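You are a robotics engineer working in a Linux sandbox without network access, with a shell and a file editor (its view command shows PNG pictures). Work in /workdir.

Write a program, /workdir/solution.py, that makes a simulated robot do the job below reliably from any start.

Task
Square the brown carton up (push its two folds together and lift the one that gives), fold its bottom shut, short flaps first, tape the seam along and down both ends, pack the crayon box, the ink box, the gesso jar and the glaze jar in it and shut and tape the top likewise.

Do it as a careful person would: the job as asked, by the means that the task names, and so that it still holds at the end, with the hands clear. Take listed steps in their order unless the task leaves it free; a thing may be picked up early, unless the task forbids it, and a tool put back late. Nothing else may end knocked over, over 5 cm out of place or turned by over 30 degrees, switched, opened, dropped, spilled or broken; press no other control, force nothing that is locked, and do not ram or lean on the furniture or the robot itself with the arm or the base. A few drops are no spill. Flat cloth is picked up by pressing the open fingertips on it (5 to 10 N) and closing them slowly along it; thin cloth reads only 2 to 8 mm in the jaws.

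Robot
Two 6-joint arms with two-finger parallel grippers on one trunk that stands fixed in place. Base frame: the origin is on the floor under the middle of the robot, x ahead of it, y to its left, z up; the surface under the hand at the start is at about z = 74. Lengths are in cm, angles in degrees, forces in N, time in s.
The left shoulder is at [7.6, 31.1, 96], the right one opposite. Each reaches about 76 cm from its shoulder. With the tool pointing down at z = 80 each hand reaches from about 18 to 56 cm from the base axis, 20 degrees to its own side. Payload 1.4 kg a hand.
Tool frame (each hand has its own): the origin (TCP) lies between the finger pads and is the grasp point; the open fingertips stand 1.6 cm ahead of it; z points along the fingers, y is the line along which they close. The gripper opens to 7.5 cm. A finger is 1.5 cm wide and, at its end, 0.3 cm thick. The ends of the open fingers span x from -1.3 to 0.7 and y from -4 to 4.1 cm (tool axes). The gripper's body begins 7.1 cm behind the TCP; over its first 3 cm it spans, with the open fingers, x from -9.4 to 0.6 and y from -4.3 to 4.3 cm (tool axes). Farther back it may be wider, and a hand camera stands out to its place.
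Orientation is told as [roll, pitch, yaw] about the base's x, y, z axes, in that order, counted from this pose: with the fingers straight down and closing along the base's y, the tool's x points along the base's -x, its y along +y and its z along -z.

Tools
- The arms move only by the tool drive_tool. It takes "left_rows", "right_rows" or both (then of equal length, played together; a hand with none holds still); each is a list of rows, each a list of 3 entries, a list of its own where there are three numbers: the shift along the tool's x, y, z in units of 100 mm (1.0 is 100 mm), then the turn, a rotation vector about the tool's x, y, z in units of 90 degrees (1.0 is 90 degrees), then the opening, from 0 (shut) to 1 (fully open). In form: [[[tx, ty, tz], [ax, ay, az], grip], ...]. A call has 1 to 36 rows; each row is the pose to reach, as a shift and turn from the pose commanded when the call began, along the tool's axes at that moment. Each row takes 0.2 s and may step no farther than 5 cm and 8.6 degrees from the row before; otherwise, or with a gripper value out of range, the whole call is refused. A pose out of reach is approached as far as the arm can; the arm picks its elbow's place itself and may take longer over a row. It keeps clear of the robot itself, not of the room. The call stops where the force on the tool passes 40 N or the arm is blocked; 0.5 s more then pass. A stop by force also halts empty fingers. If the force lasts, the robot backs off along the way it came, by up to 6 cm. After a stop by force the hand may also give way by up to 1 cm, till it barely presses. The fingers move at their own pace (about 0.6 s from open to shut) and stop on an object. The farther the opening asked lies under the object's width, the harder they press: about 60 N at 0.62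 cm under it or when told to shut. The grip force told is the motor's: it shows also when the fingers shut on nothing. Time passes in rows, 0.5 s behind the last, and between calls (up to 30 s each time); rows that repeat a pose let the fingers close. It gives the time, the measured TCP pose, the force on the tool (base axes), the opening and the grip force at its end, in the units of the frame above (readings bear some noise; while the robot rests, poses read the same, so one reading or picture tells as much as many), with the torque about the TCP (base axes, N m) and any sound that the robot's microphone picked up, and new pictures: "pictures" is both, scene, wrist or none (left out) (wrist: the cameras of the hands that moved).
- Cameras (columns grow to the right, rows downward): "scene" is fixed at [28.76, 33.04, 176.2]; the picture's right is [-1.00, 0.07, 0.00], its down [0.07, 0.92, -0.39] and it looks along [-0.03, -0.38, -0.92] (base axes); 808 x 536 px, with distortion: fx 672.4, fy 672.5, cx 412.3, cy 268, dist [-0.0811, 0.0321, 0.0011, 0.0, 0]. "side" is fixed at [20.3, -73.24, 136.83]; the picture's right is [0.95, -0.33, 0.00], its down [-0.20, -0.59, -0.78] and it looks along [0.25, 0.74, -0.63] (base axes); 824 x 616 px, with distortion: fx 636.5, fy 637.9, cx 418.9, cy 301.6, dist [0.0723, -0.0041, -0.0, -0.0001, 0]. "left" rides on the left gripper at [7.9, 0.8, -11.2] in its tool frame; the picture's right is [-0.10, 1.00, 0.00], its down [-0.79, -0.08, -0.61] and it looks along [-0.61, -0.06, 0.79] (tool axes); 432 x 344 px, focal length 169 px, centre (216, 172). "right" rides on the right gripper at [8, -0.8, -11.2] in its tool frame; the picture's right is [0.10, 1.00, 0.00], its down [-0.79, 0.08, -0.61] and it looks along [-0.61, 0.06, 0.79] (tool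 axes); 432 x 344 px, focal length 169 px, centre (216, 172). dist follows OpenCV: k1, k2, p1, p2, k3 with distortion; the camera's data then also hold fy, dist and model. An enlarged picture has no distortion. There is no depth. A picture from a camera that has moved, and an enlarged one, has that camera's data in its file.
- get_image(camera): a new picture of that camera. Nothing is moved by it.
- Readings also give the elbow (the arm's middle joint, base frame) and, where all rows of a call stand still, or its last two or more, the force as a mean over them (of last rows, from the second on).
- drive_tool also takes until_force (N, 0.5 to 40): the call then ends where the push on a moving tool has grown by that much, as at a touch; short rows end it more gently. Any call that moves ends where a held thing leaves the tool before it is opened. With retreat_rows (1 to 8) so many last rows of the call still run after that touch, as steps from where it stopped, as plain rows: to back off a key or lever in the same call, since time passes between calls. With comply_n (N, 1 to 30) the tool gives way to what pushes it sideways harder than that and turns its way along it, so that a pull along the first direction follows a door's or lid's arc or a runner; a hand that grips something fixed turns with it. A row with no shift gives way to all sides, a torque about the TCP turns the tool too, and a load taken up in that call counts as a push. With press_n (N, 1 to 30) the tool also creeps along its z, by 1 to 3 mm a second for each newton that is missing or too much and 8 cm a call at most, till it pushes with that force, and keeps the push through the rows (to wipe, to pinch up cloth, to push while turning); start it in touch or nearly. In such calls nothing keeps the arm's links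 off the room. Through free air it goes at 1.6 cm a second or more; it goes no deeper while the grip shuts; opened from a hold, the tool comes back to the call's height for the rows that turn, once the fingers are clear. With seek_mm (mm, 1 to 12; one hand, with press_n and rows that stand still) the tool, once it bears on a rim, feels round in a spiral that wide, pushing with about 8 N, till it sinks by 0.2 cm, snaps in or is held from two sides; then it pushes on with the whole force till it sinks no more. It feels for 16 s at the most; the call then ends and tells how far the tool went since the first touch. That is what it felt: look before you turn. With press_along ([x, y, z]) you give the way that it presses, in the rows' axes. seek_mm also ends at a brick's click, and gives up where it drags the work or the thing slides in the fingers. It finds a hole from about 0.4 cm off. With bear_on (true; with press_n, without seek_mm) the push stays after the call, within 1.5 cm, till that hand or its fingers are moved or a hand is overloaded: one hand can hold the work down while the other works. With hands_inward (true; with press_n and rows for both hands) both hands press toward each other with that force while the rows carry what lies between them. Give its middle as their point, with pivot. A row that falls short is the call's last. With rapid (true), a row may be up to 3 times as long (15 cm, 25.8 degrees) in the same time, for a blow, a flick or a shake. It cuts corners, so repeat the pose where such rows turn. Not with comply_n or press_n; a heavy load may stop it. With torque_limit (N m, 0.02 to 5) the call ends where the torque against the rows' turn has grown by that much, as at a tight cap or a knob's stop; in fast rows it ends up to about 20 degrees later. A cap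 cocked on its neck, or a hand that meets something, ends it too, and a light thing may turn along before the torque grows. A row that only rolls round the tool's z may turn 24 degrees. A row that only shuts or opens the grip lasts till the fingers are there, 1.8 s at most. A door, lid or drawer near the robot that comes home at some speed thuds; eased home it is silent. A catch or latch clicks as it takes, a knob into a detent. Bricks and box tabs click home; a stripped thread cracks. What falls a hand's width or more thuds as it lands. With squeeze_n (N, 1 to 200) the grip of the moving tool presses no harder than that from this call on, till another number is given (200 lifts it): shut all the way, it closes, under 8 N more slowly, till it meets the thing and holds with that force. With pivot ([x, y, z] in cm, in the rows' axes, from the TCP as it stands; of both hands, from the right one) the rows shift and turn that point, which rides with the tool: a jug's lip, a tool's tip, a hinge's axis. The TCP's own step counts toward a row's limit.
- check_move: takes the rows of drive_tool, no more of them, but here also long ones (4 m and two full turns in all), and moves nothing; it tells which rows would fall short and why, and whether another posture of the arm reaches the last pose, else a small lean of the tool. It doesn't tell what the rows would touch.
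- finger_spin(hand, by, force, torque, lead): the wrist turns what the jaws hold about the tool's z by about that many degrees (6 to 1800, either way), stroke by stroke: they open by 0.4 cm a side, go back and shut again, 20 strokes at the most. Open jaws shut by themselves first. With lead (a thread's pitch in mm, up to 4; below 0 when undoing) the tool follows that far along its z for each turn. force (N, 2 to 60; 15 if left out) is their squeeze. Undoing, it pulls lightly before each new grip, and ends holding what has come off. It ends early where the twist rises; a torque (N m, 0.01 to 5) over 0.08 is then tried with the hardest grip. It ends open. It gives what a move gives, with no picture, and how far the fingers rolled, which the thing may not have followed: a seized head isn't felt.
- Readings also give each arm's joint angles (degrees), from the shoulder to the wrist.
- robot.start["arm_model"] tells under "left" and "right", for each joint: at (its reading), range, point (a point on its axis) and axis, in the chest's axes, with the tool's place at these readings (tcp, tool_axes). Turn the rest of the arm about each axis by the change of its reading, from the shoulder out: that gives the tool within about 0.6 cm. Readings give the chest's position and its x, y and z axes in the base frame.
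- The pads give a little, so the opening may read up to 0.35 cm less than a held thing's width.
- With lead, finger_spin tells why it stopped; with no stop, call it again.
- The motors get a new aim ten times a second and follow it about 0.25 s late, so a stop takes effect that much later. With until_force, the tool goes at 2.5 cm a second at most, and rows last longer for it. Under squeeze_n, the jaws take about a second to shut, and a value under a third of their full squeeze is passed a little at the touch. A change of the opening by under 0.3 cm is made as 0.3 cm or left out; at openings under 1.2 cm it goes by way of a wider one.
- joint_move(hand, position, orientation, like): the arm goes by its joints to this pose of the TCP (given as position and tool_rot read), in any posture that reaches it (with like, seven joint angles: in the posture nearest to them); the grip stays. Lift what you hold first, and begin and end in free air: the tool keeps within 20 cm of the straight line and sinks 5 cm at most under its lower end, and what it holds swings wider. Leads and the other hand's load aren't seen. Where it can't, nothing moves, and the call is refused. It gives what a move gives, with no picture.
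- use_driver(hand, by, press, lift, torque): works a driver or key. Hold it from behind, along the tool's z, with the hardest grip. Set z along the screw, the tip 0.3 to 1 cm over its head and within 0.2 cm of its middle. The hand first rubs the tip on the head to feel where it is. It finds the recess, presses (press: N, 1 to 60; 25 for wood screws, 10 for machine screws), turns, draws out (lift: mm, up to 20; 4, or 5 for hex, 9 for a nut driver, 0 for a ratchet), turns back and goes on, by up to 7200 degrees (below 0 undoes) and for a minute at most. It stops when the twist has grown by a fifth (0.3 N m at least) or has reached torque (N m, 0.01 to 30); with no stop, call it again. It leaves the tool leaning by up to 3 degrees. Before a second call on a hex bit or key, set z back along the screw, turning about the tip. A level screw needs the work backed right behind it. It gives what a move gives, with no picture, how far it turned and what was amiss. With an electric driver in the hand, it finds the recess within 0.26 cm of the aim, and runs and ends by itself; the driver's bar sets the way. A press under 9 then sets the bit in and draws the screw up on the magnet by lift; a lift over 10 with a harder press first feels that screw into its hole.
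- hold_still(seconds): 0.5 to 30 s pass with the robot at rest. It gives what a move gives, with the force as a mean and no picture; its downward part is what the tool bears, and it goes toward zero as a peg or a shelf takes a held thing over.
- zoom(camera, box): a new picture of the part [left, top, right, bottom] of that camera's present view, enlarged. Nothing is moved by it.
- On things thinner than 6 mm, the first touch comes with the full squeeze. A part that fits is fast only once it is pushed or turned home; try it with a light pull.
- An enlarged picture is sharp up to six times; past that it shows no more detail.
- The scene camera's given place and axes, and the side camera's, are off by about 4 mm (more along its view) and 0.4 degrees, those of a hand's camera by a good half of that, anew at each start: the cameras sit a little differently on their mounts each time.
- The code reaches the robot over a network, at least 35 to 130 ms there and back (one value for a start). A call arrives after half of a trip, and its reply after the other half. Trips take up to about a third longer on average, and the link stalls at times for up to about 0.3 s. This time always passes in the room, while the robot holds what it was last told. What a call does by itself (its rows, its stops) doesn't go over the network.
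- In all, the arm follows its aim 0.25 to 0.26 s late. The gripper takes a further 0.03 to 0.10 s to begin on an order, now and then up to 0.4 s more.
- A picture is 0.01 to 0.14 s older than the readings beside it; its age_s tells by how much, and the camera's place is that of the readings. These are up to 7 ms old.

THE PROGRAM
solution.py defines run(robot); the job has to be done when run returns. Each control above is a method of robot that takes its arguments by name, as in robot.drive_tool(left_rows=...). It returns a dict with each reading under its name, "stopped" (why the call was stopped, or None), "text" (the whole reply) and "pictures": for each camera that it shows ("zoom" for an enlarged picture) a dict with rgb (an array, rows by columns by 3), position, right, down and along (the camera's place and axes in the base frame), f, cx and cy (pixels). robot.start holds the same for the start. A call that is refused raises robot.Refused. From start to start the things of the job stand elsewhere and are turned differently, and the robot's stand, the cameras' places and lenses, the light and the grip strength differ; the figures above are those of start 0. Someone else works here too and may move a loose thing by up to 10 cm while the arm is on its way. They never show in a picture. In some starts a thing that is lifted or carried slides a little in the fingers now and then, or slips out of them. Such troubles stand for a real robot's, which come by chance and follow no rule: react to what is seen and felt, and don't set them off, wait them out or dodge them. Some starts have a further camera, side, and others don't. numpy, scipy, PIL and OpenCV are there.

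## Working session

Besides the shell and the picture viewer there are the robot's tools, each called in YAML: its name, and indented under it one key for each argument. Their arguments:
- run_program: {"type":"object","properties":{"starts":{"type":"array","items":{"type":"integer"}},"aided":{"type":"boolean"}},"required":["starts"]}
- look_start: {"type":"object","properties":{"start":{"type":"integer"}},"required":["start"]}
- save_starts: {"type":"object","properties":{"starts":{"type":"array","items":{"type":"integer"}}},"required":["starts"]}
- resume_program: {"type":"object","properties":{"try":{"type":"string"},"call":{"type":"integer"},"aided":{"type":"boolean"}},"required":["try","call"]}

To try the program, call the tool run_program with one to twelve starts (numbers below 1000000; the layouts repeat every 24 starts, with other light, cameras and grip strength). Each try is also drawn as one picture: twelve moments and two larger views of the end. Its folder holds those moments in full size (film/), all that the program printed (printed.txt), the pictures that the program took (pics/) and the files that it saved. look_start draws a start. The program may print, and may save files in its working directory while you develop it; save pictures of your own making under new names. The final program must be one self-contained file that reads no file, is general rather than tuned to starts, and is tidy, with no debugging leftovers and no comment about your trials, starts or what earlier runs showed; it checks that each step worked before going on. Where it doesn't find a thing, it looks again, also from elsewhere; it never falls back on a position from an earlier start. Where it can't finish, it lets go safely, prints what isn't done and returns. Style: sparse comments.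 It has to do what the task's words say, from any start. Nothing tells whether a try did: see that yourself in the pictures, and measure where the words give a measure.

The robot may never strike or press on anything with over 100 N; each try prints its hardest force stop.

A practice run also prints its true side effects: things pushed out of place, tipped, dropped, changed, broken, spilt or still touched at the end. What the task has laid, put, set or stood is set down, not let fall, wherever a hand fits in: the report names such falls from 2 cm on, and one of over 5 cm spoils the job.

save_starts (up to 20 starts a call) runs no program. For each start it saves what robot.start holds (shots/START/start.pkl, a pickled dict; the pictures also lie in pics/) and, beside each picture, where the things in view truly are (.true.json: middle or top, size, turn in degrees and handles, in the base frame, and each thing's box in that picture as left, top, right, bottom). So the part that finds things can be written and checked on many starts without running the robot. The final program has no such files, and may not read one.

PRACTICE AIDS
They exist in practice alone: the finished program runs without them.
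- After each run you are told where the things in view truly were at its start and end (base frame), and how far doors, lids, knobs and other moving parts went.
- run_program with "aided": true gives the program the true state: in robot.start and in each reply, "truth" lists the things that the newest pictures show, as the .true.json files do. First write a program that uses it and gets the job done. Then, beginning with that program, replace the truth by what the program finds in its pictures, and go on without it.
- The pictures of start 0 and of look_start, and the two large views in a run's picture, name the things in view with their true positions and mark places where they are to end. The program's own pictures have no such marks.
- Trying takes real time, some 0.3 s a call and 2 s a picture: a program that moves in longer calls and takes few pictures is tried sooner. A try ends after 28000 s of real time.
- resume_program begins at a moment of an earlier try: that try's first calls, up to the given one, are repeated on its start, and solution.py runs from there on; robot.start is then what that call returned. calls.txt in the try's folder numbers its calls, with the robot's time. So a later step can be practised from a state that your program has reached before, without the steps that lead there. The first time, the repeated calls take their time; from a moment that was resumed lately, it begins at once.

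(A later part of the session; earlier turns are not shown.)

run_program:
  starts: [72,49,50,51,52,53,54,55,80,57,58,59]
  aided: true

```text
start 72: the program ran to its end; ended at 258 s after 104 calls; force stops 0; side effects: none; picture: runs/057_start72/film.png
truly, at the start (base frame, cm): brown carton middle [36.8, -9.0, 74.2], turned -101.0 degrees; crayon box middle [38.8, 12.9, 75.2], turned -56.0 degrees; brown carton inside top [32.4, -8.2, 82.3], turned -101.0 degrees; ink box middle [49.2, 12.9, 75.8], turned -81.0 degrees; gesso jar middle [27.9, 9.6, 76.0], turned -103.0 degrees; glaze jar middle [28.5, 17.4, 76.0], turned -85.0 degrees; brown carton front bottom flap middle [27.8, -7.3, 74.2], turned to 0.0 degrees (shut 90.0, open 0.0); brown carton left bottom flap middle [28.7, -4.4, 74.8], turned to 0.0 degrees (shut 90.0, open 0.0); brown carton left wall middle [37.3, -6.0, 74.8], turned to 2.0 degrees (shut 90.0, open 0.0); brown carton back bottom flap middle [24.9, -23.0, 75.1], turned to 0.0 degrees (shut 90.0, open 0.0); brown carton back wall middle [33.8, -24.7, 75.1], turned to 178.0 degrees (shut 90.0, open 0.0); brown carton front top flap middle [45.8, -10.7, 74.2], turned to 0.0 degrees (shut 90.0, open 0.0); brown carton left top flap middle [45.9, -7.6, 74.8], turned to 0.0 degrees (shut 90.0, open 0.0); brown carton back top flap middle [42.8, -26.4, 75.1], turned to 0.0 degrees (shut 90.0, open 0.0); leaflet middle [64.1, -16.5, 87.3], turned -90.0 degrees; red tape gun middle [47.3, -46.8, 76.9], turned -4.0 degrees
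truly, at the end (base frame, cm): brown carton middle [35.7, -12.9, 74.2], turned -130.0 degrees; crayon box middle [38.8, 12.9, 75.2], turned -56.0 degrees; brown carton inside top [32.3, -10.1, 82.3], turned -130.0 degrees; ink box middle [49.2, 12.9, 75.8], turned -81.0 degrees; gesso jar middle [27.9, 9.6, 76.0], turned -103.0 degrees; glaze jar middle [28.5, 17.4, 76.0], turned -85.0 degrees; brown carton back bottom flap middle [27.8, -8.1, 90.5], turned to 0.0 degrees (shut 90.0, open 0.0); brown carton back wall middle [34.8, -14.0, 90.5], turned to 95.0 degrees (shut 90.0, open 0.0); brown carton right wall middle [28.1, -22.0, 82.3], turned to 85.0 degrees (shut 90.0, open 0.0); brown carton back top flap middle [41.9, -19.8, 90.5], turned to 0.0 degrees (shut 90.0, open 0.0); brown carton left bottom flap middle [35.7, 0.7, 82.4], turned to -0.0 degrees (shut 90.0, open 0.0); brown carton right bottom flap middle [21.4, -16.4, 82.3], turned to 0.0 degrees (shut 90.0, open 0.0); brown carton right top flap middle [34.8, -27.6, 82.3], turned to -0.0 degrees (shut 90.0, open 0.0); brown carton left wall middle [42.5, -4.9, 82.4], turned to 85.0 degrees (shut 90.0, open 0.0); brown carton left top flap middle [49.2, -10.5, 82.4], turned to -0.0 degrees (shut 90.0, open 0.0); brown carton front bottom flap middle [28.7, -7.1, 74.2], turned to 1.0 degrees (shut 90.0, open 0.0)
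truly, parts that move: brown carton front bottom flap turns from 90 (shut) to 0 (open) degrees: 0 at the start, 0 to 1 on the way, 1 at the end; brown carton left bottom flap turns from 90 (shut) to 0 (open) degrees: 0 at the start, 0 to 0 on the way, -0 at the end; brown carton left wall turns from 90 (shut) to 0 (open) degrees: 2 at the start, 2 to 135 on the way, 85 at the end; brown carton back bottom flap turns from 90 (shut) to 0 (open) degrees: 0 at the start, 0 to 0 on the way, 0 at the end; brown carton back wall turns from 90 (shut) to 0 (open) degrees: 178 at the start, 45 to 178 on the way, 95 at the end; brown carton front top flap turns from 90 (shut) to 0 (open) degrees: 0 at the start, 0 to 1.1 on the way, 1.1 at the end; brown carton left top flap turns from 90 (shut) to 0 (open) degrees: 0 at the start, 0 to 0 on the way, -0 at the end; brown carton back top flap turns from 90 (shut) to 0 (open) degrees: 0 at the start, 0 to 0 on the way, 0 at the end
FAILED 2 Trouble('it did not work in several tries')

start 49: the program ran to its end; ended at 1228 s after 523 calls; force stops 0; side effects: none; picture: runs/057_start49/film.png
truly, at the start (base frame, cm): brown carton middle [42.5, -8.3, 74.2], turned -82.0 degrees; crayon box middle [46.6, 11.0, 75.2], turned -83.0 degrees; brown carton inside top [38.1, -9.0, 82.3], turned -82.0 degrees; ink box middle [57.9, 9.6, 75.8], turned -174.0 degrees; gesso jar middle [37.0, 8.4, 76.0], turned -86.0 degrees; glaze jar middle [38.2, 18.5, 76.0], turned 20.0 degrees; brown carton front bottom flap middle [33.5, -9.6, 74.2], turned to 0.0 degrees (shut 90.0, open 0.0); brown carton left bottom flap middle [33.4, -6.6, 74.8], turned to 0.0 degrees (shut 90.0, open 0.0); brown carton back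 bottom flap middle [35.7, -25.4, 75.1], turned to 0.0 degrees (shut 90.0, open 0.0); brown carton left wall middle [42.1, -5.4, 74.8], turned to 2.0 degrees (shut 90.0, open 0.0); brown carton right bottom flap middle [36.5, -28.4, 74.5], turned to -0.0 degrees (shut 90.0, open 0.0); brown carton back wall middle [44.8, -24.2, 75.1], turned to 178.0 degrees (shut 90.0, open 0.0); brown carton right wall middle [45.2, -27.2, 74.5], turned to 2.0 degrees (shut 90.0, open 0.0); brown carton left top flap middle [50.7, -4.1, 74.8], turned to 0.0 degrees (shut 90.0, open 0.0); brown carton front top flap middle [51.6, -7.0, 74.2], turned to 0.0 degrees (shut 90.0, open 0.0); brown carton back top flap middle [53.8, -22.9, 75.1], turned to 0.0 degrees (shut 90.0, open 0.0)
truly, at the end (base frame, cm): brown carton middle [47.9, -10.8, 79.2], turned -49.0 degrees; crayon box middle [40.8, -10.0, 75.9], turned -56.0 degrees; brown carton inside top [41.7, -16.1, 74.8], turned -49.0 degrees; ink box middle [35.9, -14.0, 76.5], turned -47.0 degrees; gesso jar middle [46.6, -16.9, 76.7], turned -133.0 degrees; glaze jar middle [43.9, -23.0, 76.7], turned -51.0 degrees; ledge peg middle [37.5, -79.0, 75.8], turned -90.0 degrees; easel top rail middle [50.0, -59.5, 74.7], turned 0.0 degrees; easel mast middle [50.4, -65.0, 74.6], turned -90.0 degrees; red tape gun middle [49.6, -47.3, 76.9], turned -3.0 degrees; easel upright middle [50.5, -70.0, 74.7], turned -90.0 degrees; ledge peg middle [37.5, -83.5, 75.8], turned -90.0 degrees; easel upright middle [50.5, -75.0, 74.7], turned -90.0 degrees; brown carton back wall middle [35.5, -21.4, 79.2], turned to 90.1 degrees (shut 90.0, open 0.0); brown carton back top flap middle [38.6, -18.8, 84.3], turned to 90.1 degrees (shut 90.0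, open 0.0); brass rail nut middle [37.5, -89.0, 74.7], turned 180.0 degrees
truly, parts that move: brown carton front bottom flap turns from 90 (shut) to 0 (open) degrees: 0 at the start, -1.8 to 90.3 on the way, 90 at the end; brown carton left bottom flap turns from 90 (shut) to 0 (open) degrees: 0 at the start, 0 to 122.4 on the way, 89.7 at the end; brown carton back bottom flap turns from 90 (shut) to 0 (open) degrees: 0 at the start, -1.3 to 90.3 on the way, 90 at the end; brown carton left wall turns from 90 (shut) to 0 (open) degrees: 2 at the start, 2 to 135 on the way, 89.9 at the end; brown carton right bottom flap turns from 90 (shut) to 0 (open) degrees: -0 at the start, -0 to 117.9 on the way, 89.7 at the end; brown carton back wall turns from 90 (shut) to 0 (open) degrees: 178 at the start, 45 to 178 on the way, 90.1 at the end; brown carton right wall turns from 90 (shut) to 0 (open) degrees: 2 at the start, 2 to 135 on the way, 89.9 at the end; brown carton left top flap turns from 90 (shut) to 0 (open) degrees: 0 at the start, -1.6 to 121.8 on the way, 89.9 at the end
ok 523 1228 1660

start 50: the program ran to its end; ended at 1178 s after 516 calls; force stops 0; side effects: none; picture: runs/057_start50/film.png
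truly, at the start (base frame, cm): brown carton middle [44.9, -11.6, 74.2], turned -80.0 degrees; crayon box middle [56.3, 12.7, 75.2], turned -86.0 degrees; brown carton inside top [40.6, -12.4, 82.3], turned -80.0 degrees; ink box middle [65.9, 11.0, 75.8], turned -129.0 degrees; gesso jar middle [47.1, 7.7, 76.0], turned -53.0 degrees; glaze jar middle [40.6, 17.0, 76.0], turned 91.0 degrees; brown carton left bottom flap middle [35.8, -10.2, 74.8], turned to 0.0 degrees (shut 90.0, open 0.0); brown carton front bottom flap middle [36.0, -13.2, 74.2], turned to 0.0 degrees (shut 90.0, open 0.0); brown carton left wall middle [44.4, -8.6, 74.8], turned to 2.0 degrees (shut 90.0, open 0.0); brown carton back bottom flap middle [38.9, -29.0, 75.1], turned to 0.0 degrees (shut 90.0, open 0.0); brown carton right bottom flap middle [39.8, -31.8, 74.5], turned to -0.0 degrees (shut 90.0, open 0.0); brown carton back wall middle [47.8, -27.3, 75.1], turned to 178.0 degrees (shut 90.0, open 0.0); brown carton left top flap middle [53.0, -7.0, 74.8], turned to 0.0 degrees (shut 90.0, open 0.0); brown carton right wall middle [48.4, -30.3, 74.5], turned to 2.0 degrees (shut 90.0, open 0.0); brown carton front top flap middle [53.9, -9.9, 74.2], turned to 0.0 degrees (shut 90.0, open 0.0); brown carton back top flap middle [56.8, -25.6, 75.1], turned to 0.0 degrees (shut 90.0, open 0.0)
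truly, at the end (base frame, cm): brown carton middle [52.0, -9.2, 79.2], turned -46.0 degrees; crayon box middle [45.4, -9.0, 75.9], turned 129.0 degrees; brown carton inside top [46.1, -14.9, 74.8], turned -46.0 degrees; ink box middle [40.4, -12.6, 76.5], turned -46.0 degrees; gesso jar middle [52.4, -15.8, 76.7], turned -96.0 degrees; glaze jar middle [48.7, -21.4, 76.7], turned 22.0 degrees; ledge peg middle [42.5, -79.0, 75.8], turned -90.0 degrees; easel top rail middle [55.0, -59.5, 74.7], turned 0.0 degrees; easel mast middle [55.4, -65.0, 74.6], turned -90.0 degrees; ledge peg middle [42.5, -83.5, 75.8], turned -90.0 degrees; easel upright middle [55.5, -70.0, 74.7], turned -90.0 degrees; brown carton back wall middle [40.2, -20.5, 79.2], turned to 90.1 degrees (shut 90.0, open 0.0); red tape gun middle [56.3, -47.1, 76.9], turned 4.0 degrees
truly, parts that move: brown carton left bottom flap turns from 90 (shut) to 0 (open) degrees: 0 at the start, 0 to 123 on the way, 89.7 at the end; brown carton front bottom flap turns from 90 (shut) to 0 (open) degrees: 0 at the start, -1.3 to 90.3 on the way, 90 at the end; brown carton left wall turns from 90 (shut) to 0 (open) degrees: 2 at the start, 2 to 135 on the way, 89.9 at the end; brown carton back bottom flap turns from 90 (shut) to 0 (open) degrees: 0 at the start, -0.9 to 90.3 on the way, 90 at the end; brown carton right bottom flap turns from 90 (shut) to 0 (open) degrees: -0 at the start, -0 to 117 on the way, 89.7 at the end; brown carton back wall turns from 90 (shut) to 0 (open) degrees: 178 at the start, 45 to 178 on the way, 90.1 at the end; brown carton left top flap turns from 90 (shut) to 0 (open) degrees: 0 at the start, -1.6 to 114.5 on the way, 89.9 at the end; brown carton right wall turns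 from 90 (shut) to 0 (open) degrees: 2 at the start, 2 to 135 on the way, 89.9 at the end
ok 516 1177 1610

start 51: the program ran to its end; ended at 1182 s after 518 calls; force stops 0; side effects: none; picture: runs/057_start51/film.png
truly, at the start (base frame, cm): brown carton middle [49.0, -3.5, 74.2], turned -90.0 degrees; crayon box middle [48.5, 17.5, 75.2], turned -87.0 degrees; brown carton inside top [44.5, -3.5, 82.3], turned -90.0 degrees; ink box middle [63.5, 19.2, 75.8], turned -75.0 degrees; gesso jar middle [33.9, 15.5, 76.0], turned 64.0 degrees; glaze jar middle [37.8, 24.0, 76.0], turned -117.0 degrees; brown carton front bottom flap middle [39.9, -3.5, 74.2], turned to 0.0 degrees (shut 90.0, open 0.0); brown carton left bottom flap middle [40.3, -0.5, 74.8], turned to 0.0 degrees (shut 90.0, open 0.0); brown carton back bottom flap middle [39.9, -19.5, 75.1], turned to 0.0 degrees (shut 90.0, open 0.0); brown carton right bottom flap middle [40.2, -22.5, 74.5], turned to -0.0 degrees (shut 90.0, open 0.0); brown carton left wall middle [49.0, -0.5, 74.8], turned to 2.0 degrees (shut 90.0, open 0.0); brown carton back wall middle [49.0, -19.5, 75.1], turned to 178.0 degrees (shut 90.0, open 0.0); brown carton right wall middle [49.0, -22.5, 74.5], turned to 2.0 degrees (shut 90.0, open 0.0); brown carton left top flap middle [57.7, -0.5, 74.8], turned to 0.0 degrees (shut 90.0, open 0.0); brown carton front top flap middle [58.1, -3.5, 74.2], turned to 0.0 degrees (shut 90.0, open 0.0); brown carton back top flap middle [58.1, -19.5, 75.1], turned to 0.0 degrees (shut 90.0, open 0.0)
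truly, at the end (base frame, cm): brown carton middle [47.5, -8.5, 79.2], turned -45.0 degrees; crayon box middle [40.6, -8.6, 75.9], turned 131.0 degrees; brown carton inside top [41.8, -14.3, 74.8], turned -45.0 degrees; ink box middle [35.7, -12.5, 76.5], turned 137.0 degrees; gesso jar middle [47.0, -14.7, 76.7], turned 2.0 degrees; glaze jar middle [44.3, -20.9, 76.7], turned 136.0 degrees; ledge peg middle [37.5, -74.0, 75.8], turned -90.0 degrees; easel top rail middle [50.0, -54.5, 74.7], turned 0.0 degrees; ledge peg middle [37.5, -78.5, 75.8], turned -90.0 degrees; easel mast middle [50.4, -60.0, 74.6], turned -90.0 degrees; easel upright middle [50.5, -65.0, 74.7], turned -90.0 degrees; easel upright middle [50.5, -70.0, 74.7], turned -90.0 degrees; brass rail nut middle [37.5, -84.0, 74.7], turned 180.0 degrees; red tape gun middle [51.5, -41.3, 76.9], turned 0.0 degrees; brown carton back wall middle [36.0, -20.2, 79.2], turned to 90.2 degrees (shut 90.0, open 0.0); brown carton back top flap middle [38.9, -17.3, 84.3], turned to 90.1 degrees (shut 90.0, open 0.0)
truly, parts that move: brown carton front bottom flap turns from 90 (shut) to 0 (open) degrees: 0 at the start, -1.5 to 90.3 on the way, 90 at the end; brown carton left bottom flap turns from 90 (shut) to 0 (open) degrees: 0 at the start, 0 to 116.9 on the way, 89.7 at the end; brown carton back bottom flap turns from 90 (shut) to 0 (open) degrees: 0 at the start, -1.5 to 90.3 on the way, 90 at the end; brown carton right bottom flap turns from 90 (shut) to 0 (open) degrees: -0 at the start, -0 to 116.7 on the way, 89.7 at the end; brown carton left wall turns from 90 (shut) to 0 (open) degrees: 2 at the start, 2 to 135 on the way, 89.8 at the end; brown carton back wall turns from 90 (shut) to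 0 (open) degrees: 178 at the start, 45 to 178 on the way, 90.2 at the end; brown carton right wall turns from 90 (shut) to 0 (open) degrees: 2 at the start, 2 to 135 on the way, 89.8 at the end; brown carton left top flap turns from 90 (shut) to 0 (open) degrees: 0 at the start, -1.6 to 116.8 on the way, 90 at the end
ok 518 1182 1654

start 52: the program ran to its end; ended at 1507 s after 631 calls; force stops 0; side effects: none; picture: runs/057_start52/film.png
truly, at the start (base frame, cm): crayon box middle [54.2, 19.1, 75.2], turned -78.0 degrees; brown carton inside top [46.9, -4.6, 82.3], turned -87.0 degrees; ink box middle [70.0, 18.2, 75.8], turned -54.0 degrees; gesso jar middle [43.4, 14.7, 76.0], turned 145.0 degrees; glaze jar middle [42.1, 23.8, 76.0], turned -56.0 degrees; brown carton front bottom flap middle [42.2, -4.8, 74.2], turned to 0.0 degrees (shut 90.0, open 0.0); brown carton left bottom flap middle [42.4, -1.8, 74.8], turned to 0.0 degrees (shut 90.0, open 0.0); brown carton back bottom flap middle [43.1, -20.8, 75.1], turned to 0.0 degrees (shut 90.0, open 0.0); brown carton right bottom flap middle [43.7, -23.8, 74.5], turned to -0.0 degrees (shut 90.0, open 0.0); brown carton left wall middle [51.2, -1.3, 74.8], turned to 2.0 degrees (shut 90.0, open 0.0); brown carton back wall middle [52.2, -20.3, 75.1], turned to 178.0 degrees (shut 90.0, open 0.0); brown carton right wall middle [52.4, -23.3, 74.5], turned to 2.0 degrees (shut 90.0, open 0.0); brown carton left top flap middle [59.9, -0.8, 74.8], turned to 0.0 degrees (shut 90.0, open 0.0); brown carton front top flap middle [60.5, -3.8, 74.2], turned to 0.0 degrees (shut 90.0, open 0.0); brown carton back top flap middle [61.3, -19.8, 75.1], turned to 0.0 degrees (shut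 90.0, open 0.0); brown carton right top flap middle [61.1, -22.8, 74.5], turned to -0.0 degrees (shut 90.0, open 0.0)
truly, at the end (base frame, cm): brown carton middle [51.0, -6.7, 79.2], turned -40.0 degrees; crayon box middle [44.5, -7.2, 75.9], turned 136.0 degrees; brown carton inside top [45.7, -12.9, 74.8], turned -40.0 degrees; ink box middle [39.6, -11.7, 76.5], turned 142.0 degrees; gesso jar middle [51.7, -13.3, 76.7], turned 53.0 degrees; glaze jar middle [49.3, -19.9, 76.7], turned -158.0 degrees; ledge peg middle [42.5, -74.0, 75.8], turned -90.0 degrees; ledge peg middle [42.5, -78.5, 75.8], turned -90.0 degrees; easel top rail middle [55.0, -54.5, 74.7], turned 0.0 degrees; easel mast middle [55.4, -60.0, 74.6], turned -90.0 degrees; easel upright middle [55.5, -65.0, 74.7], turned -90.0 degrees; brass rail nut middle [42.5, -84.0, 74.7], turned 180.0 degrees; easel upright middle [55.5, -70.0, 74.7], turned -90.0 degrees
truly, parts that move: brown carton front bottom flap turns from 90 (shut) to 0 (open) degrees: 0 at the start, -1 to 90.3 on the way, 90 at the end; brown carton left bottom flap turns from 90 (shut) to 0 (open) degrees: 0 at the start, 0 to 120.1 on the way, 89.7 at the end; brown carton back bottom flap turns from 90 (shut) to 0 (open) degrees: 0 at the start, -0.2 to 90.3 on the way, 90 at the end; brown carton right bottom flap turns from 90 (shut) to 0 (open) degrees: -0 at the start, -0 to 118.3 on the way, 89.7 at the end; brown carton left wall turns from 90 (shut) to 0 (open) degrees: 2 at the start, 2 to 135 on the way, 89.7 at the end; brown carton back wall turns from 90 (shut) to 0 (open) degrees: 178 at the start, 45 to 178 on the way, 90.3 at the end; brown carton right wall turns from 90 (shut) to 0 (open) degrees: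 2 at the start, 2 to 135 on the way, 89.7 at the end; brown carton left top flap turns from 90 (shut) to 0 (open) degrees: 0 at the start, -1.6 to 116.3 on the way, 90 at the end
ok 631 1506 2085

start 53: the program ran to its end; ended at 1221 s after 508 calls; force stops 0; side effects: none; picture: runs/057_start53/film.png
truly, at the start (base frame, cm): brown carton middle [44.8, -12.9, 74.2], turned -94.0 degrees; crayon box middle [39.3, 12.2, 75.2], turned -84.0 degrees; brown carton inside top [40.4, -12.6, 82.3], turned -94.0 degrees; ink box middle [53.3, 8.0, 75.8], turned -96.0 degrees; gesso jar middle [31.4, 13.4, 76.0], turned -171.0 degrees; glaze jar middle [49.9, 17.7, 76.0], turned 16.0 degrees; brown carton left bottom flap middle [36.4, -9.2, 74.8], turned to 0.0 degrees (shut 90.0, open 0.0); brown carton front bottom flap middle [35.7, -12.2, 74.2], turned to 0.0 degrees (shut 90.0, open 0.0); brown carton left wall middle [45.1, -9.9, 74.8], turned to 2.0 degrees (shut 90.0, open 0.0); brown carton back bottom flap middle [34.5, -28.1, 75.1], turned to 0.0 degrees (shut 90.0, open 0.0); brown carton right bottom flap middle [34.6, -31.2, 74.5], turned to -0.0 degrees (shut 90.0, open 0.0); brown carton back wall middle [43.6, -28.9, 75.1], turned to 178.0 degrees (shut 90.0, open 0.0); brown carton left top flap middle [53.8, -10.6, 74.8], turned to 0.0 degrees (shut 90.0, open 0.0); brown carton front top flap middle [53.9, -13.6, 74.2], turned to 0.0 degrees (shut 90.0, open 0.0); brown carton right wall middle [43.4, -31.9, 74.5], turned to 2.0 degrees (shut 90.0, open 0.0); brown carton back top flap middle [52.7, -29.6, 75.1], turned to 0.0 degrees (shut 90.0, open 0.0)
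truly, at the end (base frame, cm): brown carton middle [45.7, -10.5, 79.2], turned -46.0 degrees; crayon box middle [38.9, -10.2, 75.9], turned -48.0 degrees; brown carton inside top [39.9, -16.2, 74.8], turned -46.0 degrees; ink box middle [34.2, -14.2, 76.5], turned 135.0 degrees; gesso jar middle [45.1, -16.5, 76.7], turned 107.0 degrees; glaze jar middle [42.8, -23.3, 76.7], turned -72.0 degrees; easel top rail middle [45.0, -59.5, 74.7], turned 0.0 degrees; red tape gun middle [45.4, -49.1, 76.9], turned 0.0 degrees; easel mast middle [45.4, -65.0, 74.6], turned -90.0 degrees; ledge peg middle [32.5, -79.0, 75.8], turned -90.0 degrees; easel upright middle [45.5, -70.0, 74.7], turned -90.0 degrees; easel upright middle [45.5, -75.0, 74.7], turned -90.0 degrees; ledge peg middle [32.5, -83.5, 75.8], turned -90.0 degrees; brown carton back wall middle [34.1, -21.9, 79.2], turned to 90.2 degrees (shut 90.0, open 0.0); brown carton back top flap middle [37.0, -19.1, 84.3], turned to 90.1 degrees (shut 90.0, open 0.0); brass rail nut middle [32.5, -89.0, 74.7], turned 180.0 degrees
truly, parts that move: brown carton left bottom flap turns from 90 (shut) to 0 (open) degrees: 0 at the start, 0 to 120.3 on the way, 89.7 at the end; brown carton front bottom flap turns from 90 (shut) to 0 (open) degrees: 0 at the start, -1 to 90.3 on the way, 90 at the end; brown carton left wall turns from 90 (shut) to 0 (open) degrees: 2 at the start, 2 to 135 on the way, 89.8 at the end; brown carton back bottom flap turns from 90 (shut) to 0 (open) degrees: 0 at the start, -1.4 to 90.3 on the way, 90 at the end; brown carton right bottom flap turns from 90 (shut) to 0 (open) degrees: -0 at the start, -0 to 117.6 on the way, 89.7 at the end; brown carton back wall turns from 90 (shut)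 to 0 (open) degrees: 178 at the start, 45 to 178 on the way, 90.2 at the end; brown carton left top flap turns from 90 (shut) to 0 (open) degrees: 0 at the start, -1.2 to 115.9 on the way, 90 at the end; brown carton front top flap turns from 90 (shut) to 0 (open) degrees: 0 at the start, -1.1 to 90.3 on the way, 90.3 at the end
ok 508 1221 1650

start 54: the program ran to its end; ended at 1198 s after 513 calls; force stops 0; side effects: none; picture: runs/057_start54/film.png
truly, at the start (base frame, cm): brown carton middle [45.5, -7.0, 74.2], turned -95.0 degrees; crayon box middle [53.8, 15.9, 75.2], turned -109.0 degrees; brown carton inside top [41.0, -6.6, 82.3], turned -95.0 degrees; ink box middle [64.2, 21.2, 75.8], turned 71.0 degrees; gesso jar middle [40.4, 10.9, 76.0], turned 117.0 degrees; glaze jar middle [39.7, 23.2, 76.0], turned 3.0 degrees; brown carton front bottom flap middle [36.4, -6.2, 74.2], turned to 0.0 degrees (shut 90.0, open 0.0); brown carton left bottom flap middle [37.0, -3.2, 74.8], turned to 0.0 degrees (shut 90.0, open 0.0); brown carton back bottom flap middle [35.1, -22.2, 75.1], turned to 0.0 degrees (shut 90.0, open 0.0); brown carton left wall middle [45.7, -4.0, 74.8], turned to 2.0 degrees (shut 90.0, open 0.0); brown carton right bottom flap middle [35.2, -25.2, 74.5], turned to -0.0 degrees (shut 90.0, open 0.0); brown carton back wall middle [44.2, -22.9, 75.1], turned to 178.0 degrees (shut 90.0, open 0.0); brown carton right wall middle [43.9, -25.9, 74.5], turned to 2.0 degrees (shut 90.0, open 0.0); brown carton left top flap middle [54.4, -4.7, 74.8], turned to 0.0 degrees (shut 90.0, open 0.0); brown carton front top flap middle [54.6, -7.7, 74.2], turned to 0.0 degrees (shut 90.0, open 0.0); brown carton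 back top flap middle [53.3, -23.6, 75.1], turned to 0.0 degrees (shut 90.0, open 0.0)
truly, at the end (base frame, cm): brown carton middle [48.3, -10.7, 79.2], turned -50.0 degrees; crayon box middle [41.4, -10.3, 75.9], turned -54.0 degrees; brown carton inside top [42.0, -16.0, 74.8], turned -50.0 degrees; ink box middle [36.3, -13.7, 76.5], turned 130.0 degrees; gesso jar middle [47.1, -16.5, 76.7], turned 72.0 degrees; glaze jar middle [44.1, -23.2, 76.7], turned -109.0 degrees; ledge peg middle [37.5, -74.0, 75.8], turned -90.0 degrees; easel top rail middle [50.0, -54.5, 74.7], turned 0.0 degrees; ledge peg middle [37.5, -78.5, 75.8], turned -90.0 degrees; easel mast middle [50.4, -60.0, 74.6], turned -90.0 degrees; easel upright middle [50.5, -65.0, 74.7], turned -90.0 degrees; easel upright middle [50.5, -70.0, 74.7], turned -90.0 degrees; brass rail nut middle [37.5, -84.0, 74.7], turned 180.0 degrees; brown carton back wall middle [35.7, -21.2, 79.2], turned to 90.1 degrees (shut 90.0, open 0.0); red tape gun middle [52.3, -41.9, 76.9], turned -4.0 degrees; brown carton back top flap middle [38.8, -18.6, 84.3], turned to 90.1 degrees (shut 90.0, open 0.0)
truly, parts that move: brown carton front bottom flap turns from 90 (shut) to 0 (open) degrees: 0 at the start, -1.3 to 90.3 on the way, 90 at the end; brown carton left bottom flap turns from 90 (shut) to 0 (open) degrees: 0 at the start, 0 to 116.6 on the way, 89.7 at the end; brown carton back bottom flap turns from 90 (shut) to 0 (open) degrees: 0 at the start, -1 to 90.3 on the way, 90 at the end; brown carton left wall turns from 90 (shut) to 0 (open) degrees: 2 at the start, 2 to 135 on the way, 89.9 at the end; brown carton right bottom flap turns from 90 (shut) to 0 (open) degrees: -0 at the start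, -0 to 118.1 on the way, 89.7 at the end; brown carton back wall turns from 90 (shut) to 0 (open) degrees: 178 at the start, 45 to 178 on the way, 90.1 at the end; brown carton right wall turns from 90 (shut) to 0 (open) degrees: 2 at the start, 2 to 135 on the way, 89.9 at the end; brown carton left top flap turns from 90 (shut) to 0 (open) degrees: 0 at the start, -1.2 to 115.9 on the way, 90 at the end
ok 513 1197 1572

start 55: the program ran to its end; ended at 1299 s after 547 calls; force stops 0; side effects: none; picture: runs/057_start55/film.png
truly, at the start (base frame, cm): brown carton middle [44.0, -13.5, 74.2], turned -90.0 degrees; crayon box middle [43.5, 7.5, 75.2], turned -87.0 degrees; brown carton inside top [39.5, -13.5, 82.3], turned -90.0 degrees; ink box middle [59.3, 7.1, 75.8], turned 42.0 degrees; gesso jar middle [34.0, 4.0, 76.0], turned -90.0 degrees; glaze jar middle [30.6, 11.7, 76.0], turned 129.0 degrees; brown carton front bottom flap middle [34.9, -13.5, 74.2], turned to 0.0 degrees (shut 90.0, open 0.0); brown carton left bottom flap middle [35.3, -10.5, 74.8], turned to 0.0 degrees (shut 90.0, open 0.0); brown carton back bottom flap middle [34.9, -29.5, 75.1], turned to 0.0 degrees (shut 90.0, open 0.0); brown carton left wall middle [44.0, -10.5, 74.8], turned to 2.0 degrees (shut 90.0, open 0.0); brown carton right bottom flap middle [35.2, -32.5, 74.5], turned to -0.0 degrees (shut 90.0, open 0.0); brown carton back wall middle [44.0, -29.5, 75.1], turned to 178.0 degrees (shut 90.0, open 0.0); brown carton right wall middle [44.0, -32.5, 74.5], turned to 2.0 degrees (shut 90.0, open 0.0); brown carton left top flap middle [52.7, -10.5, 74.8], turned to 0.0 degrees (shut 90.0, open 0.0); brown carton front top flap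 middle [53.1, -13.5, 74.2], turned to 0.0 degrees (shut 90.0, open 0.0); brown carton back top flap middle [53.1, -29.5, 75.1], turned to 0.0 degrees (shut 90.0, open 0.0)
truly, at the end (base frame, cm): brown carton middle [46.8, -10.5, 79.2], turned -46.0 degrees; crayon box middle [40.2, -10.4, 75.9], turned -50.0 degrees; brown carton inside top [40.9, -16.2, 74.8], turned -46.0 degrees; ink box middle [34.8, -14.2, 76.5], turned -46.0 degrees; gesso jar middle [46.4, -16.8, 76.7], turned 155.0 degrees; glaze jar middle [43.6, -22.9, 76.7], turned 21.0 degrees; red tape gun middle [46.0, -51.2, 76.9], turned 0.0 degrees; easel top rail middle [45.0, -64.5, 74.7], turned 0.0 degrees; easel mast middle [45.4, -70.0, 74.6], turned -90.0 degrees; easel upright middle [45.5, -75.0, 74.7], turned -90.0 degrees; ledge peg middle [32.5, -84.0, 75.8], turned -90.0 degrees; brown carton back wall middle [35.1, -21.9, 79.2], turned to 90.1 degrees (shut 90.0, open 0.0); easel upright middle [45.5, -80.0, 74.7], turned -90.0 degrees; brown carton back top flap middle [38.0, -19.1, 84.3], turned to 90.1 degrees (shut 90.0, open 0.0); ledge peg middle [32.5, -88.5, 75.8], turned -90.0 degrees; brown carton right top flap middle [45.9, -21.3, 83.9], turned to 89.9 degrees (shut 90.0, open 0.0)
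truly, parts that move: brown carton front bottom flap turns from 90 (shut) to 0 (open) degrees: 0 at the start, -0.8 to 90.3 on the way, 90 at the end; brown carton left bottom flap turns from 90 (shut) to 0 (open) degrees: 0 at the start, 0 to 116.2 on the way, 89.7 at the end; brown carton back bottom flap turns from 90 (shut) to 0 (open) degrees: 0 at the start, 0 to 90.3 on the way, 90 at the end; brown carton left wall turns from 90 (shut) to 0 (open) degrees: 2 at the start, 2 to 135 on the way, 89.9 at the end; brown carton right bottom flap turns from 90 (shut) to 0 (open) degrees: -0 at the start, -0 to 118.1 on the way, 89.7 at the end; brown carton back wall turns from 90 (shut) to 0 (open) degrees: 178 at the start, 45 to 178 on the way, 90.1 at the end; brown carton right wall turns from 90 (shut) to 0 (open) degrees: 2 at the start, 2 to 135 on the way, 89.9 at the end; brown carton left top flap turns from 90 (shut) to 0 (open) degrees: 0 at the start, -1.5 to 114.5 on the way, 89.9 at the end
ok 547 1299 1765

start 80: the program ran to its end; ended at 422 s after 180 calls; force stops 1, the hardest at 41 N; side effects: none; picture: runs/057_start80/film.png
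truly, at the start (base frame, cm): brown carton middle [54.0, -18.5, 74.2], turned -90.0 degrees; crayon box middle [53.5, 2.5, 75.2], turned -87.0 degrees; brown carton inside top [49.5, -18.5, 82.3], turned -90.0 degrees; ink box middle [65.6, 0.9, 75.8], turned -54.0 degrees; gesso jar middle [45.6, -1.1, 76.0], turned -52.0 degrees; glaze jar middle [45.2, 9.5, 76.0], turned -74.0 degrees; brown carton front bottom flap middle [44.9, -18.5, 74.2], turned to 0.0 degrees (shut 90.0, open 0.0); brown carton left bottom flap middle [45.3, -15.5, 74.8], turned to 0.0 degrees (shut 90.0, open 0.0); brown carton back bottom flap middle [44.9, -34.5, 75.1], turned to 0.0 degrees (shut 90.0, open 0.0); brown carton right bottom flap middle [45.2, -37.5, 74.5], turned to -0.0 degrees (shut 90.0, open 0.0); brown carton left wall middle [54.0, -15.5, 74.8], turned to 2.0 degrees (shut 90.0, open 0.0); brown carton back wall middle [54.0, -34.5, 75.1], turned to 178.0 degrees (shut 90.0, open 0.0); brown carton right wall middle [54.0, -37.5, 74.5], turned to 2.0 degrees (shut 90.0, open 0.0); brown carton left top flap middle [62.7, -15.5, 74.8], turned to 0.0 degrees (shut 90.0, open 0.0); brown carton front top flap middle [63.1, -18.5, 74.2], turned to 0.0 degrees (shut 90.0, open 0.0); brown carton back top flap middle [63.1, -34.5, 75.1], turned to 0.0 degrees (shut 90.0, open 0.0)
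truly, at the end (base frame, cm): brown carton middle [43.6, -18.7, 87.1], turned -85.0 degrees; crayon box middle [53.5, 2.5, 75.2], turned -87.0 degrees; brown carton inside top [51.8, -18.1, 91.6], turned -85.0 degrees; ink box middle [65.6, 0.9, 75.8], turned -54.0 degrees; gesso jar middle [45.6, -1.1, 76.0], turned -52.0 degrees; glaze jar middle [45.2, 9.5, 76.0], turned -74.0 degrees; brown carton front bottom flap middle [46.3, -18.5, 95.3], turned to 41.4 degrees (shut 90.0, open 0.0); brown carton left bottom flap middle [51.1, -11.2, 91.9], turned to 88.3 degrees (shut 90.0, open 0.0); brown carton left wall middle [50.9, -7.2, 87.1], turned to 88.1 degrees (shut 90.0, open 0.0); brown carton right bottom flap middle [52.5, -25.4, 92.2], turned to 84.3 degrees (shut 90.0, open 0.0); brown carton back bottom flap middle [60.8, -17.9, 96.2], turned to -11.2 degrees (shut 90.0, open 0.0); brown carton right wall middle [52.7, -29.5, 87.1], turned to 88.1 degrees (shut 90.0, open 0.0); brown carton left top flap middle [50.9, -7.2, 78.4], turned to 0.9 degrees (shut 90.0, open 0.0); brown carton back wall middle [60.0, -17.9, 87.1], turned to 91.9 degrees (shut 90.0, open 0.0); brown carton front top flap middle [43.7, -18.7, 78.0], turned to 0.6 degrees (shut 90.0, open 0.0); brown carton right top flap middle [52.7, -29.5, 78.4], turned to -0.7 degrees (shut 90.0, open 0.0)
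truly, parts that move: brown carton front bottom flap turns from 90 (shut) to 0 (open) degrees: 0 at the start, -10.4 to 74.4 on the way, 41.4 at the end; brown carton left bottom flap turns from 90 (shut) to 0 (open) degrees: 0 at the start, 0 to 119.6 on the way, 88.3 at the end; brown carton back bottom flap turns from 90 (shut) to 0 (open) degrees: 0 at the start, -13.3 to 0 on the way, -11.2 at the end; brown carton right bottom flap turns from 90 (shut) to 0 (open) degrees: -0 at the start, -0 to 111.9 on the way, 84.3 at the end; brown carton left wall turns from 90 (shut) to 0 (open) degrees: 2 at the start, 2 to 135 on the way, 88.1 at the end; brown carton back wall turns from 90 (shut) to 0 (open) degrees: 178 at the start, 45 to 178 on the way, 91.9 at the end; brown carton right wall turns from 90 (shut) to 0 (open) degrees: 2 at the start, 2 to 135 on the way, 88.1 at the end; brown carton left top flap turns from 90 (shut) to 0 (open) degrees: 0 at the start, 0 to 1 on the way, 0.9 at the end
FAILED 5 Trouble('it did not work in several tries')

start 57: the program ran to its end; ended at 1242 s after 530 calls; force stops 0; side effects: none; picture: runs/057_start57/film.png
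truly, at the start (base frame, cm): brown carton middle [51.0, -7.7, 74.2], turned -92.0 degrees; crayon box middle [49.2, 14.3, 75.2], turned -65.0 degrees; brown carton inside top [46.5, -7.6, 82.3], turned -92.0 degrees; ink box middle [63.3, 19.8, 75.8], turned 153.0 degrees; gesso jar middle [36.2, 10.1, 76.0], turned -54.0 degrees; glaze jar middle [36.6, 21.4, 76.0], turned -77.0 degrees; brown carton front bottom flap middle [41.9, -7.4, 74.2], turned to 0.0 degrees (shut 90.0, open 0.0); brown carton left bottom flap middle [42.3, -4.4, 74.8], turned to 0.0 degrees (shut 90.0, open 0.0); brown carton back bottom flap middle [41.3, -23.4, 75.1], turned to 0.0 degrees (shut 90.0, open 0.0); brown carton right bottom flap middle [41.6, -26.4, 74.5], turned to -0.0 degrees (shut 90.0, open 0.0); brown carton left wall middle [51.1, -4.7, 74.8], turned to 2.0 degrees (shut 90.0, open 0.0); brown carton back wall middle [50.5, -23.7, 75.1], turned to 178.0 degrees (shut 90.0, open 0.0); brown carton right wall middle [50.4, -26.7, 74.5], turned to 2.0 degrees (shut 90.0, open 0.0); brown carton left top flap middle [59.8, -5.0, 74.8], turned to 0.0 degrees (shut 90.0, open 0.0); brown carton front top flap middle [60.1, -8.0, 74.2], turned to 0.0 degrees (shut 90.0, open 0.0); brown carton back top flap middle [59.6, -24.0, 75.1], turned to 0.0 degrees (shut 90.0, open 0.0)
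truly, at the end (base frame, cm): brown carton middle [47.6, -8.6, 79.2], turned -45.0 degrees; crayon box middle [40.8, -8.6, 75.9], turned 131.0 degrees; brown carton inside top [41.9, -14.4, 74.8], turned -45.0 degrees; ink box middle [35.9, -12.5, 76.5], turned -44.0 degrees; gesso jar middle [47.0, -14.6, 76.7], turned -95.0 degrees; glaze jar middle [44.4, -21.0, 76.7], turned -164.0 degrees; ledge peg middle [37.5, -74.0, 75.8], turned -90.0 degrees; ledge peg middle [37.5, -78.5, 75.8], turned -90.0 degrees; easel top rail middle [50.0, -54.5, 74.7], turned 0.0 degrees; easel mast middle [50.4, -60.0, 74.6], turned -90.0 degrees; easel upright middle [50.5, -65.0, 74.7], turned -90.0 degrees; easel upright middle [50.5, -70.0, 74.7], turned -90.0 degrees; brass rail nut middle [37.5, -84.0, 74.7], turned 180.0 degrees; red tape gun middle [51.7, -42.3, 76.9], turned 3.0 degrees; brown carton back wall middle [36.1, -20.2, 79.2], turned to 90.2 degrees (shut 90.0, open 0.0); brown carton back top flap middle [39.0, -17.3, 84.3], turned to 90.1 degrees (shut 90.0, open 0.0)
truly, parts that move: brown carton front bottom flap turns from 90 (shut) to 0 (open) degrees: 0 at the start, -0.9 to 90.3 on the way, 90 at the end; brown carton left bottom flap turns from 90 (shut) to 0 (open) degrees: 0 at the start, 0 to 120.7 on the way, 89.7 at the end; brown carton back bottom flap turns from 90 (shut) to 0 (open) degrees: 0 at the start, -1.6 to 90.3 on the way, 90 at the end; brown carton right bottom flap turns from 90 (shut) to 0 (open) degrees: -0 at the start, -0 to 118.8 on the way, 89.7 at the end; brown carton left wall turns from 90 (shut) to 0 (open) degrees: 2 at the start, 2 to 135 on the way, 89.8 at the end; brown carton back wall turns from 90 (shut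) to 0 (open) degrees: 178 at the start, 45 to 178 on the way, 90.2 at the end; brown carton right wall turns from 90 (shut) to 0 (open) degrees: 2 at the start, 2 to 135 on the way, 89.8 at the end; brown carton left top flap turns from 90 (shut) to 0 (open) degrees: 0 at the start, -1.5 to 116.2 on the way, 89.9 at the end
ok 530 1241 1710

start 58: the program ran to its end; ended at 1272 s after 551 calls; force stops 0; side effects: kit gun is still touched; picture: runs/057_start58/film.png
truly, at the start (base frame, cm): crayon box middle [47.9, 21.8, 75.2], turned -105.0 degrees; brown carton inside top [44.5, -3.5, 82.3], turned -90.0 degrees; ink box middle [63.2, 22.0, 75.8], turned 147.0 degrees; gesso jar middle [60.6, 11.3, 76.0], turned 91.0 degrees; glaze jar middle [39.5, 24.4, 76.0], turned -179.0 degrees; brown carton back bottom flap middle [39.9, -19.5, 75.1], turned to 0.0 degrees (shut 90.0, open 0.0); brown carton front bottom flap middle [39.9, -3.5, 74.2], turned to 0.0 degrees (shut 90.0, open 0.0); brown carton left bottom flap middle [40.3, -0.5, 74.8], turned to 0.0 degrees (shut 90.0, open 0.0); brown carton right bottom flap middle [40.2, -22.5, 74.5], turned to -0.0 degrees (shut 90.0, open 0.0); brown carton back wall middle [49.0, -19.5, 75.1], turned to 178.0 degrees (shut 90.0, open 0.0); brown carton left wall middle [49.0, -0.5, 74.8], turned to 2.0 degrees (shut 90.0, open 0.0); brown carton right wall middle [49.0, -22.5, 74.5], turned to 2.0 degrees (shut 90.0, open 0.0); brown carton back top flap middle [58.1, -19.5, 75.1], turned to 0.0 degrees (shut 90.0, open 0.0); brown carton front top flap middle [58.1, -3.5, 74.2], turned to 0.0 degrees (shut 90.0, open 0.0); brown carton left top flap middle [57.7, -0.5, 74.8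], turned to 0.0 degrees (shut 90.0, open 0.0); brown carton right top flap middle [57.7, -22.5, 74.5], turned to -0.0 degrees (shut 90.0, open 0.0)
truly, at the end (base frame, cm): brown carton middle [47.4, -8.7, 79.2], turned -45.0 degrees; crayon box middle [40.3, -8.6, 75.9], turned 134.0 degrees; brown carton inside top [41.7, -14.5, 74.8], turned -45.0 degrees; ink box middle [35.7, -12.5, 76.5], turned -43.0 degrees; gesso jar middle [47.1, -14.6, 76.7], turned -9.0 degrees; glaze jar middle [44.8, -21.3, 76.7], turned 75.0 degrees; red tape gun middle [43.0, -16.5, 109.4], turned -35.0 degrees; brown carton front top flap middle [44.5, -11.6, 84.3], turned to 90.2 degrees (shut 90.0, open 0.0); brown carton back top flap middle [38.8, -17.5, 84.3], turned to 90.1 degrees (shut 90.0, open 0.0); brown carton left top flap middle [36.6, -9.5, 83.9], turned to 89.9 degrees (shut 90.0, open 0.0); brown carton right top flap middle [46.7, -19.6, 83.9], turned to 90.0 degrees (shut 90.0, open 0.0); brown carton back wall middle [35.9, -20.4, 79.2], turned to 90.3 degrees (shut 90.0, open 0.0); brown carton left wall middle [33.7, -6.7, 79.2], turned to 89.7 degrees (shut 90.0, open 0.0); brown carton right wall middle [49.6, -22.4, 79.2], turned to 89.7 degrees (shut 90.0, open 0.0); brown carton front bottom flap middle [44.5, -11.6, 74.2], turned to 90.0 degrees (shut 90.0, open 0.0); brown carton left bottom flap middle [36.6, -9.5, 74.5], turned to 89.7 degrees (shut 90.0, open 0.0)
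truly, parts that move: brown carton back bottom flap turns from 90 (shut) to 0 (open) degrees: 0 at the start, 0 to 90.3 on the way, 90 at the end; brown carton front bottom flap turns from 90 (shut) to 0 (open) degrees: 0 at the start, -0.9 to 90.3 on the way, 90 at the end; brown carton left bottom flap turns from 90 (shut) to 0 (open) degrees: 0 at the start, 0 to 117.2 on the way, 89.7 at the end; brown carton right bottom flap turns from 90 (shut) to 0 (open) degrees: -0 at the start, -0 to 118.2 on the way, 89.7 at the end; brown carton back wall turns from 90 (shut) to 0 (open) degrees: 178 at the start, 45 to 178 on the way, 90.3 at the end; brown carton left wall turns from 90 (shut) to 0 (open) degrees: 2 at the start, 2 to 135 on the way, 89.7 at the end; brown carton right wall turns from 90 (shut) to 0 (open) degrees: 2 at the start, 2 to 135 on the way, 89.7 at the end; brown carton back top flap turns from 90 (shut) to 0 (open) degrees: 0 at the start, -2 to 90.3 on the way, 90.1 at the end
FAILED 17 Trouble('a pose is out of reach of the right arm')

start 59: the program ran to its end; ended at 1199 s after 514 calls; force stops 0; side effects: none; picture: runs/057_start59/film.png
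truly, at the start (base frame, cm): brown carton middle [42.0, -15.6, 74.2], turned -70.0 degrees; crayon box middle [49.1, 6.5, 75.2], turned -94.0 degrees; brown carton inside top [37.8, -17.1, 82.3], turned -70.0 degrees; ink box middle [59.7, 10.7, 75.8], turned -24.0 degrees; gesso jar middle [39.1, 5.7, 76.0], turned -86.0 degrees; glaze jar middle [39.4, 14.0, 76.0], turned -21.0 degrees; brown carton left bottom flap middle [32.7, -15.8, 74.8], turned to 0.0 degrees (shut 90.0, open 0.0); brown carton left wall middle [40.9, -12.8, 74.8], turned to 2.0 degrees (shut 90.0, open 0.0); brown carton front bottom flap middle [33.4, -18.7, 74.2], turned to 0.0 degrees (shut 90.0, open 0.0); brown carton left top flap middle [49.1, -9.8, 74.8], turned to 0.0 degrees (shut 90.0, open 0.0); brown carton front top flap middle [50.5, -12.5, 74.2], turned to 0.0 degrees (shut 90.0, open 0.0); brown carton back bottom flap middle [38.8, -33.8, 75.1], turned to 0.0 degrees (shut 90.0, open 0.0); brown carton back wall middle [47.4, -30.6, 75.1], turned to 178.0 degrees (shut 90.0, open 0.0); brown carton right bottom flap middle [40.2, -36.5, 74.5], turned to -0.0 degrees (shut 90.0, open 0.0); brown carton right wall middle [48.5, -33.5, 74.5], turned to 2.0 degrees (shut 90.0, open 0.0); brown carton back top flap middle [56.0, -27.5, 75.1], turned to 0.0 degrees (shut 90.0, open 0.0)
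truly, at the end (base frame, cm): brown carton middle [47.6, -10.3, 79.2], turned -45.0 degrees; crayon box middle [40.8, -10.3, 75.9], turned 132.0 degrees; brown carton inside top [41.8, -16.1, 74.8], turned -45.0 degrees; ink box middle [35.9, -13.8, 76.5], turned 136.0 degrees; gesso jar middle [47.2, -16.2, 76.7], turned -168.0 degrees; glaze jar middle [44.3, -22.3, 76.7], turned -69.0 degrees; easel top rail middle [50.0, -64.5, 74.7], turned 0.0 degrees; easel mast middle [50.4, -70.0, 74.6], turned -90.0 degrees; ledge peg middle [37.5, -84.0, 75.8], turned -90.0 degrees; brown carton back wall middle [36.0, -21.9, 79.2], turned to 90.1 degrees (shut 90.0, open 0.0); easel upright middle [50.5, -75.0, 74.7], turned -90.0 degrees; brown carton back top flap middle [38.9, -19.0, 84.3], turned to 90.1 degrees (shut 90.0, open 0.0); ledge peg middle [37.5, -88.5, 75.8], turned -90.0 degrees; brown carton right top flap middle [46.8, -21.1, 83.9], turned to 89.9 degrees (shut 90.0, open 0.0); easel upright middle [50.5, -80.0, 74.7], turned -90.0 degrees
truly, parts that move: brown carton left bottom flap turns from 90 (shut) to 0 (open) degrees: 0 at the start, 0 to 122 on the way, 89.7 at the end; brown carton left wall turns from 90 (shut) to 0 (open) degrees: 2 at the start, 2 to 135 on the way, 89.9 at the end; brown carton front bottom flap turns from 90 (shut) to 0 (open) degrees: 0 at the start, -0.7 to 90.3 on the way, 90 at the end; brown carton left top flap turns from 90 (shut) to 0 (open) degrees: 0 at the start, -1.5 to 114.7 on the way, 89.9 at the end; brown carton front top flap turns from 90 (shut) to 0 (open) degrees: 0 at the start, -0.3 to 90.3 on the way, 90.2 at the end; brown carton back bottom flap turns from 90 (shut) to 0 (open) degrees: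 0 at the start, -1.2 to 90.3 on the way, 90 at the end; brown carton back wall turns from 90 (shut) to 0 (open) degrees: 178 at the start, 45 to 178 on the way, 90.1 at the end; brown carton right bottom flap turns from 90 (shut) to 0 (open) degrees: -0 at the start, -0 to 118.7 on the way, 89.7 at the end
ok 514 1198 1644
```

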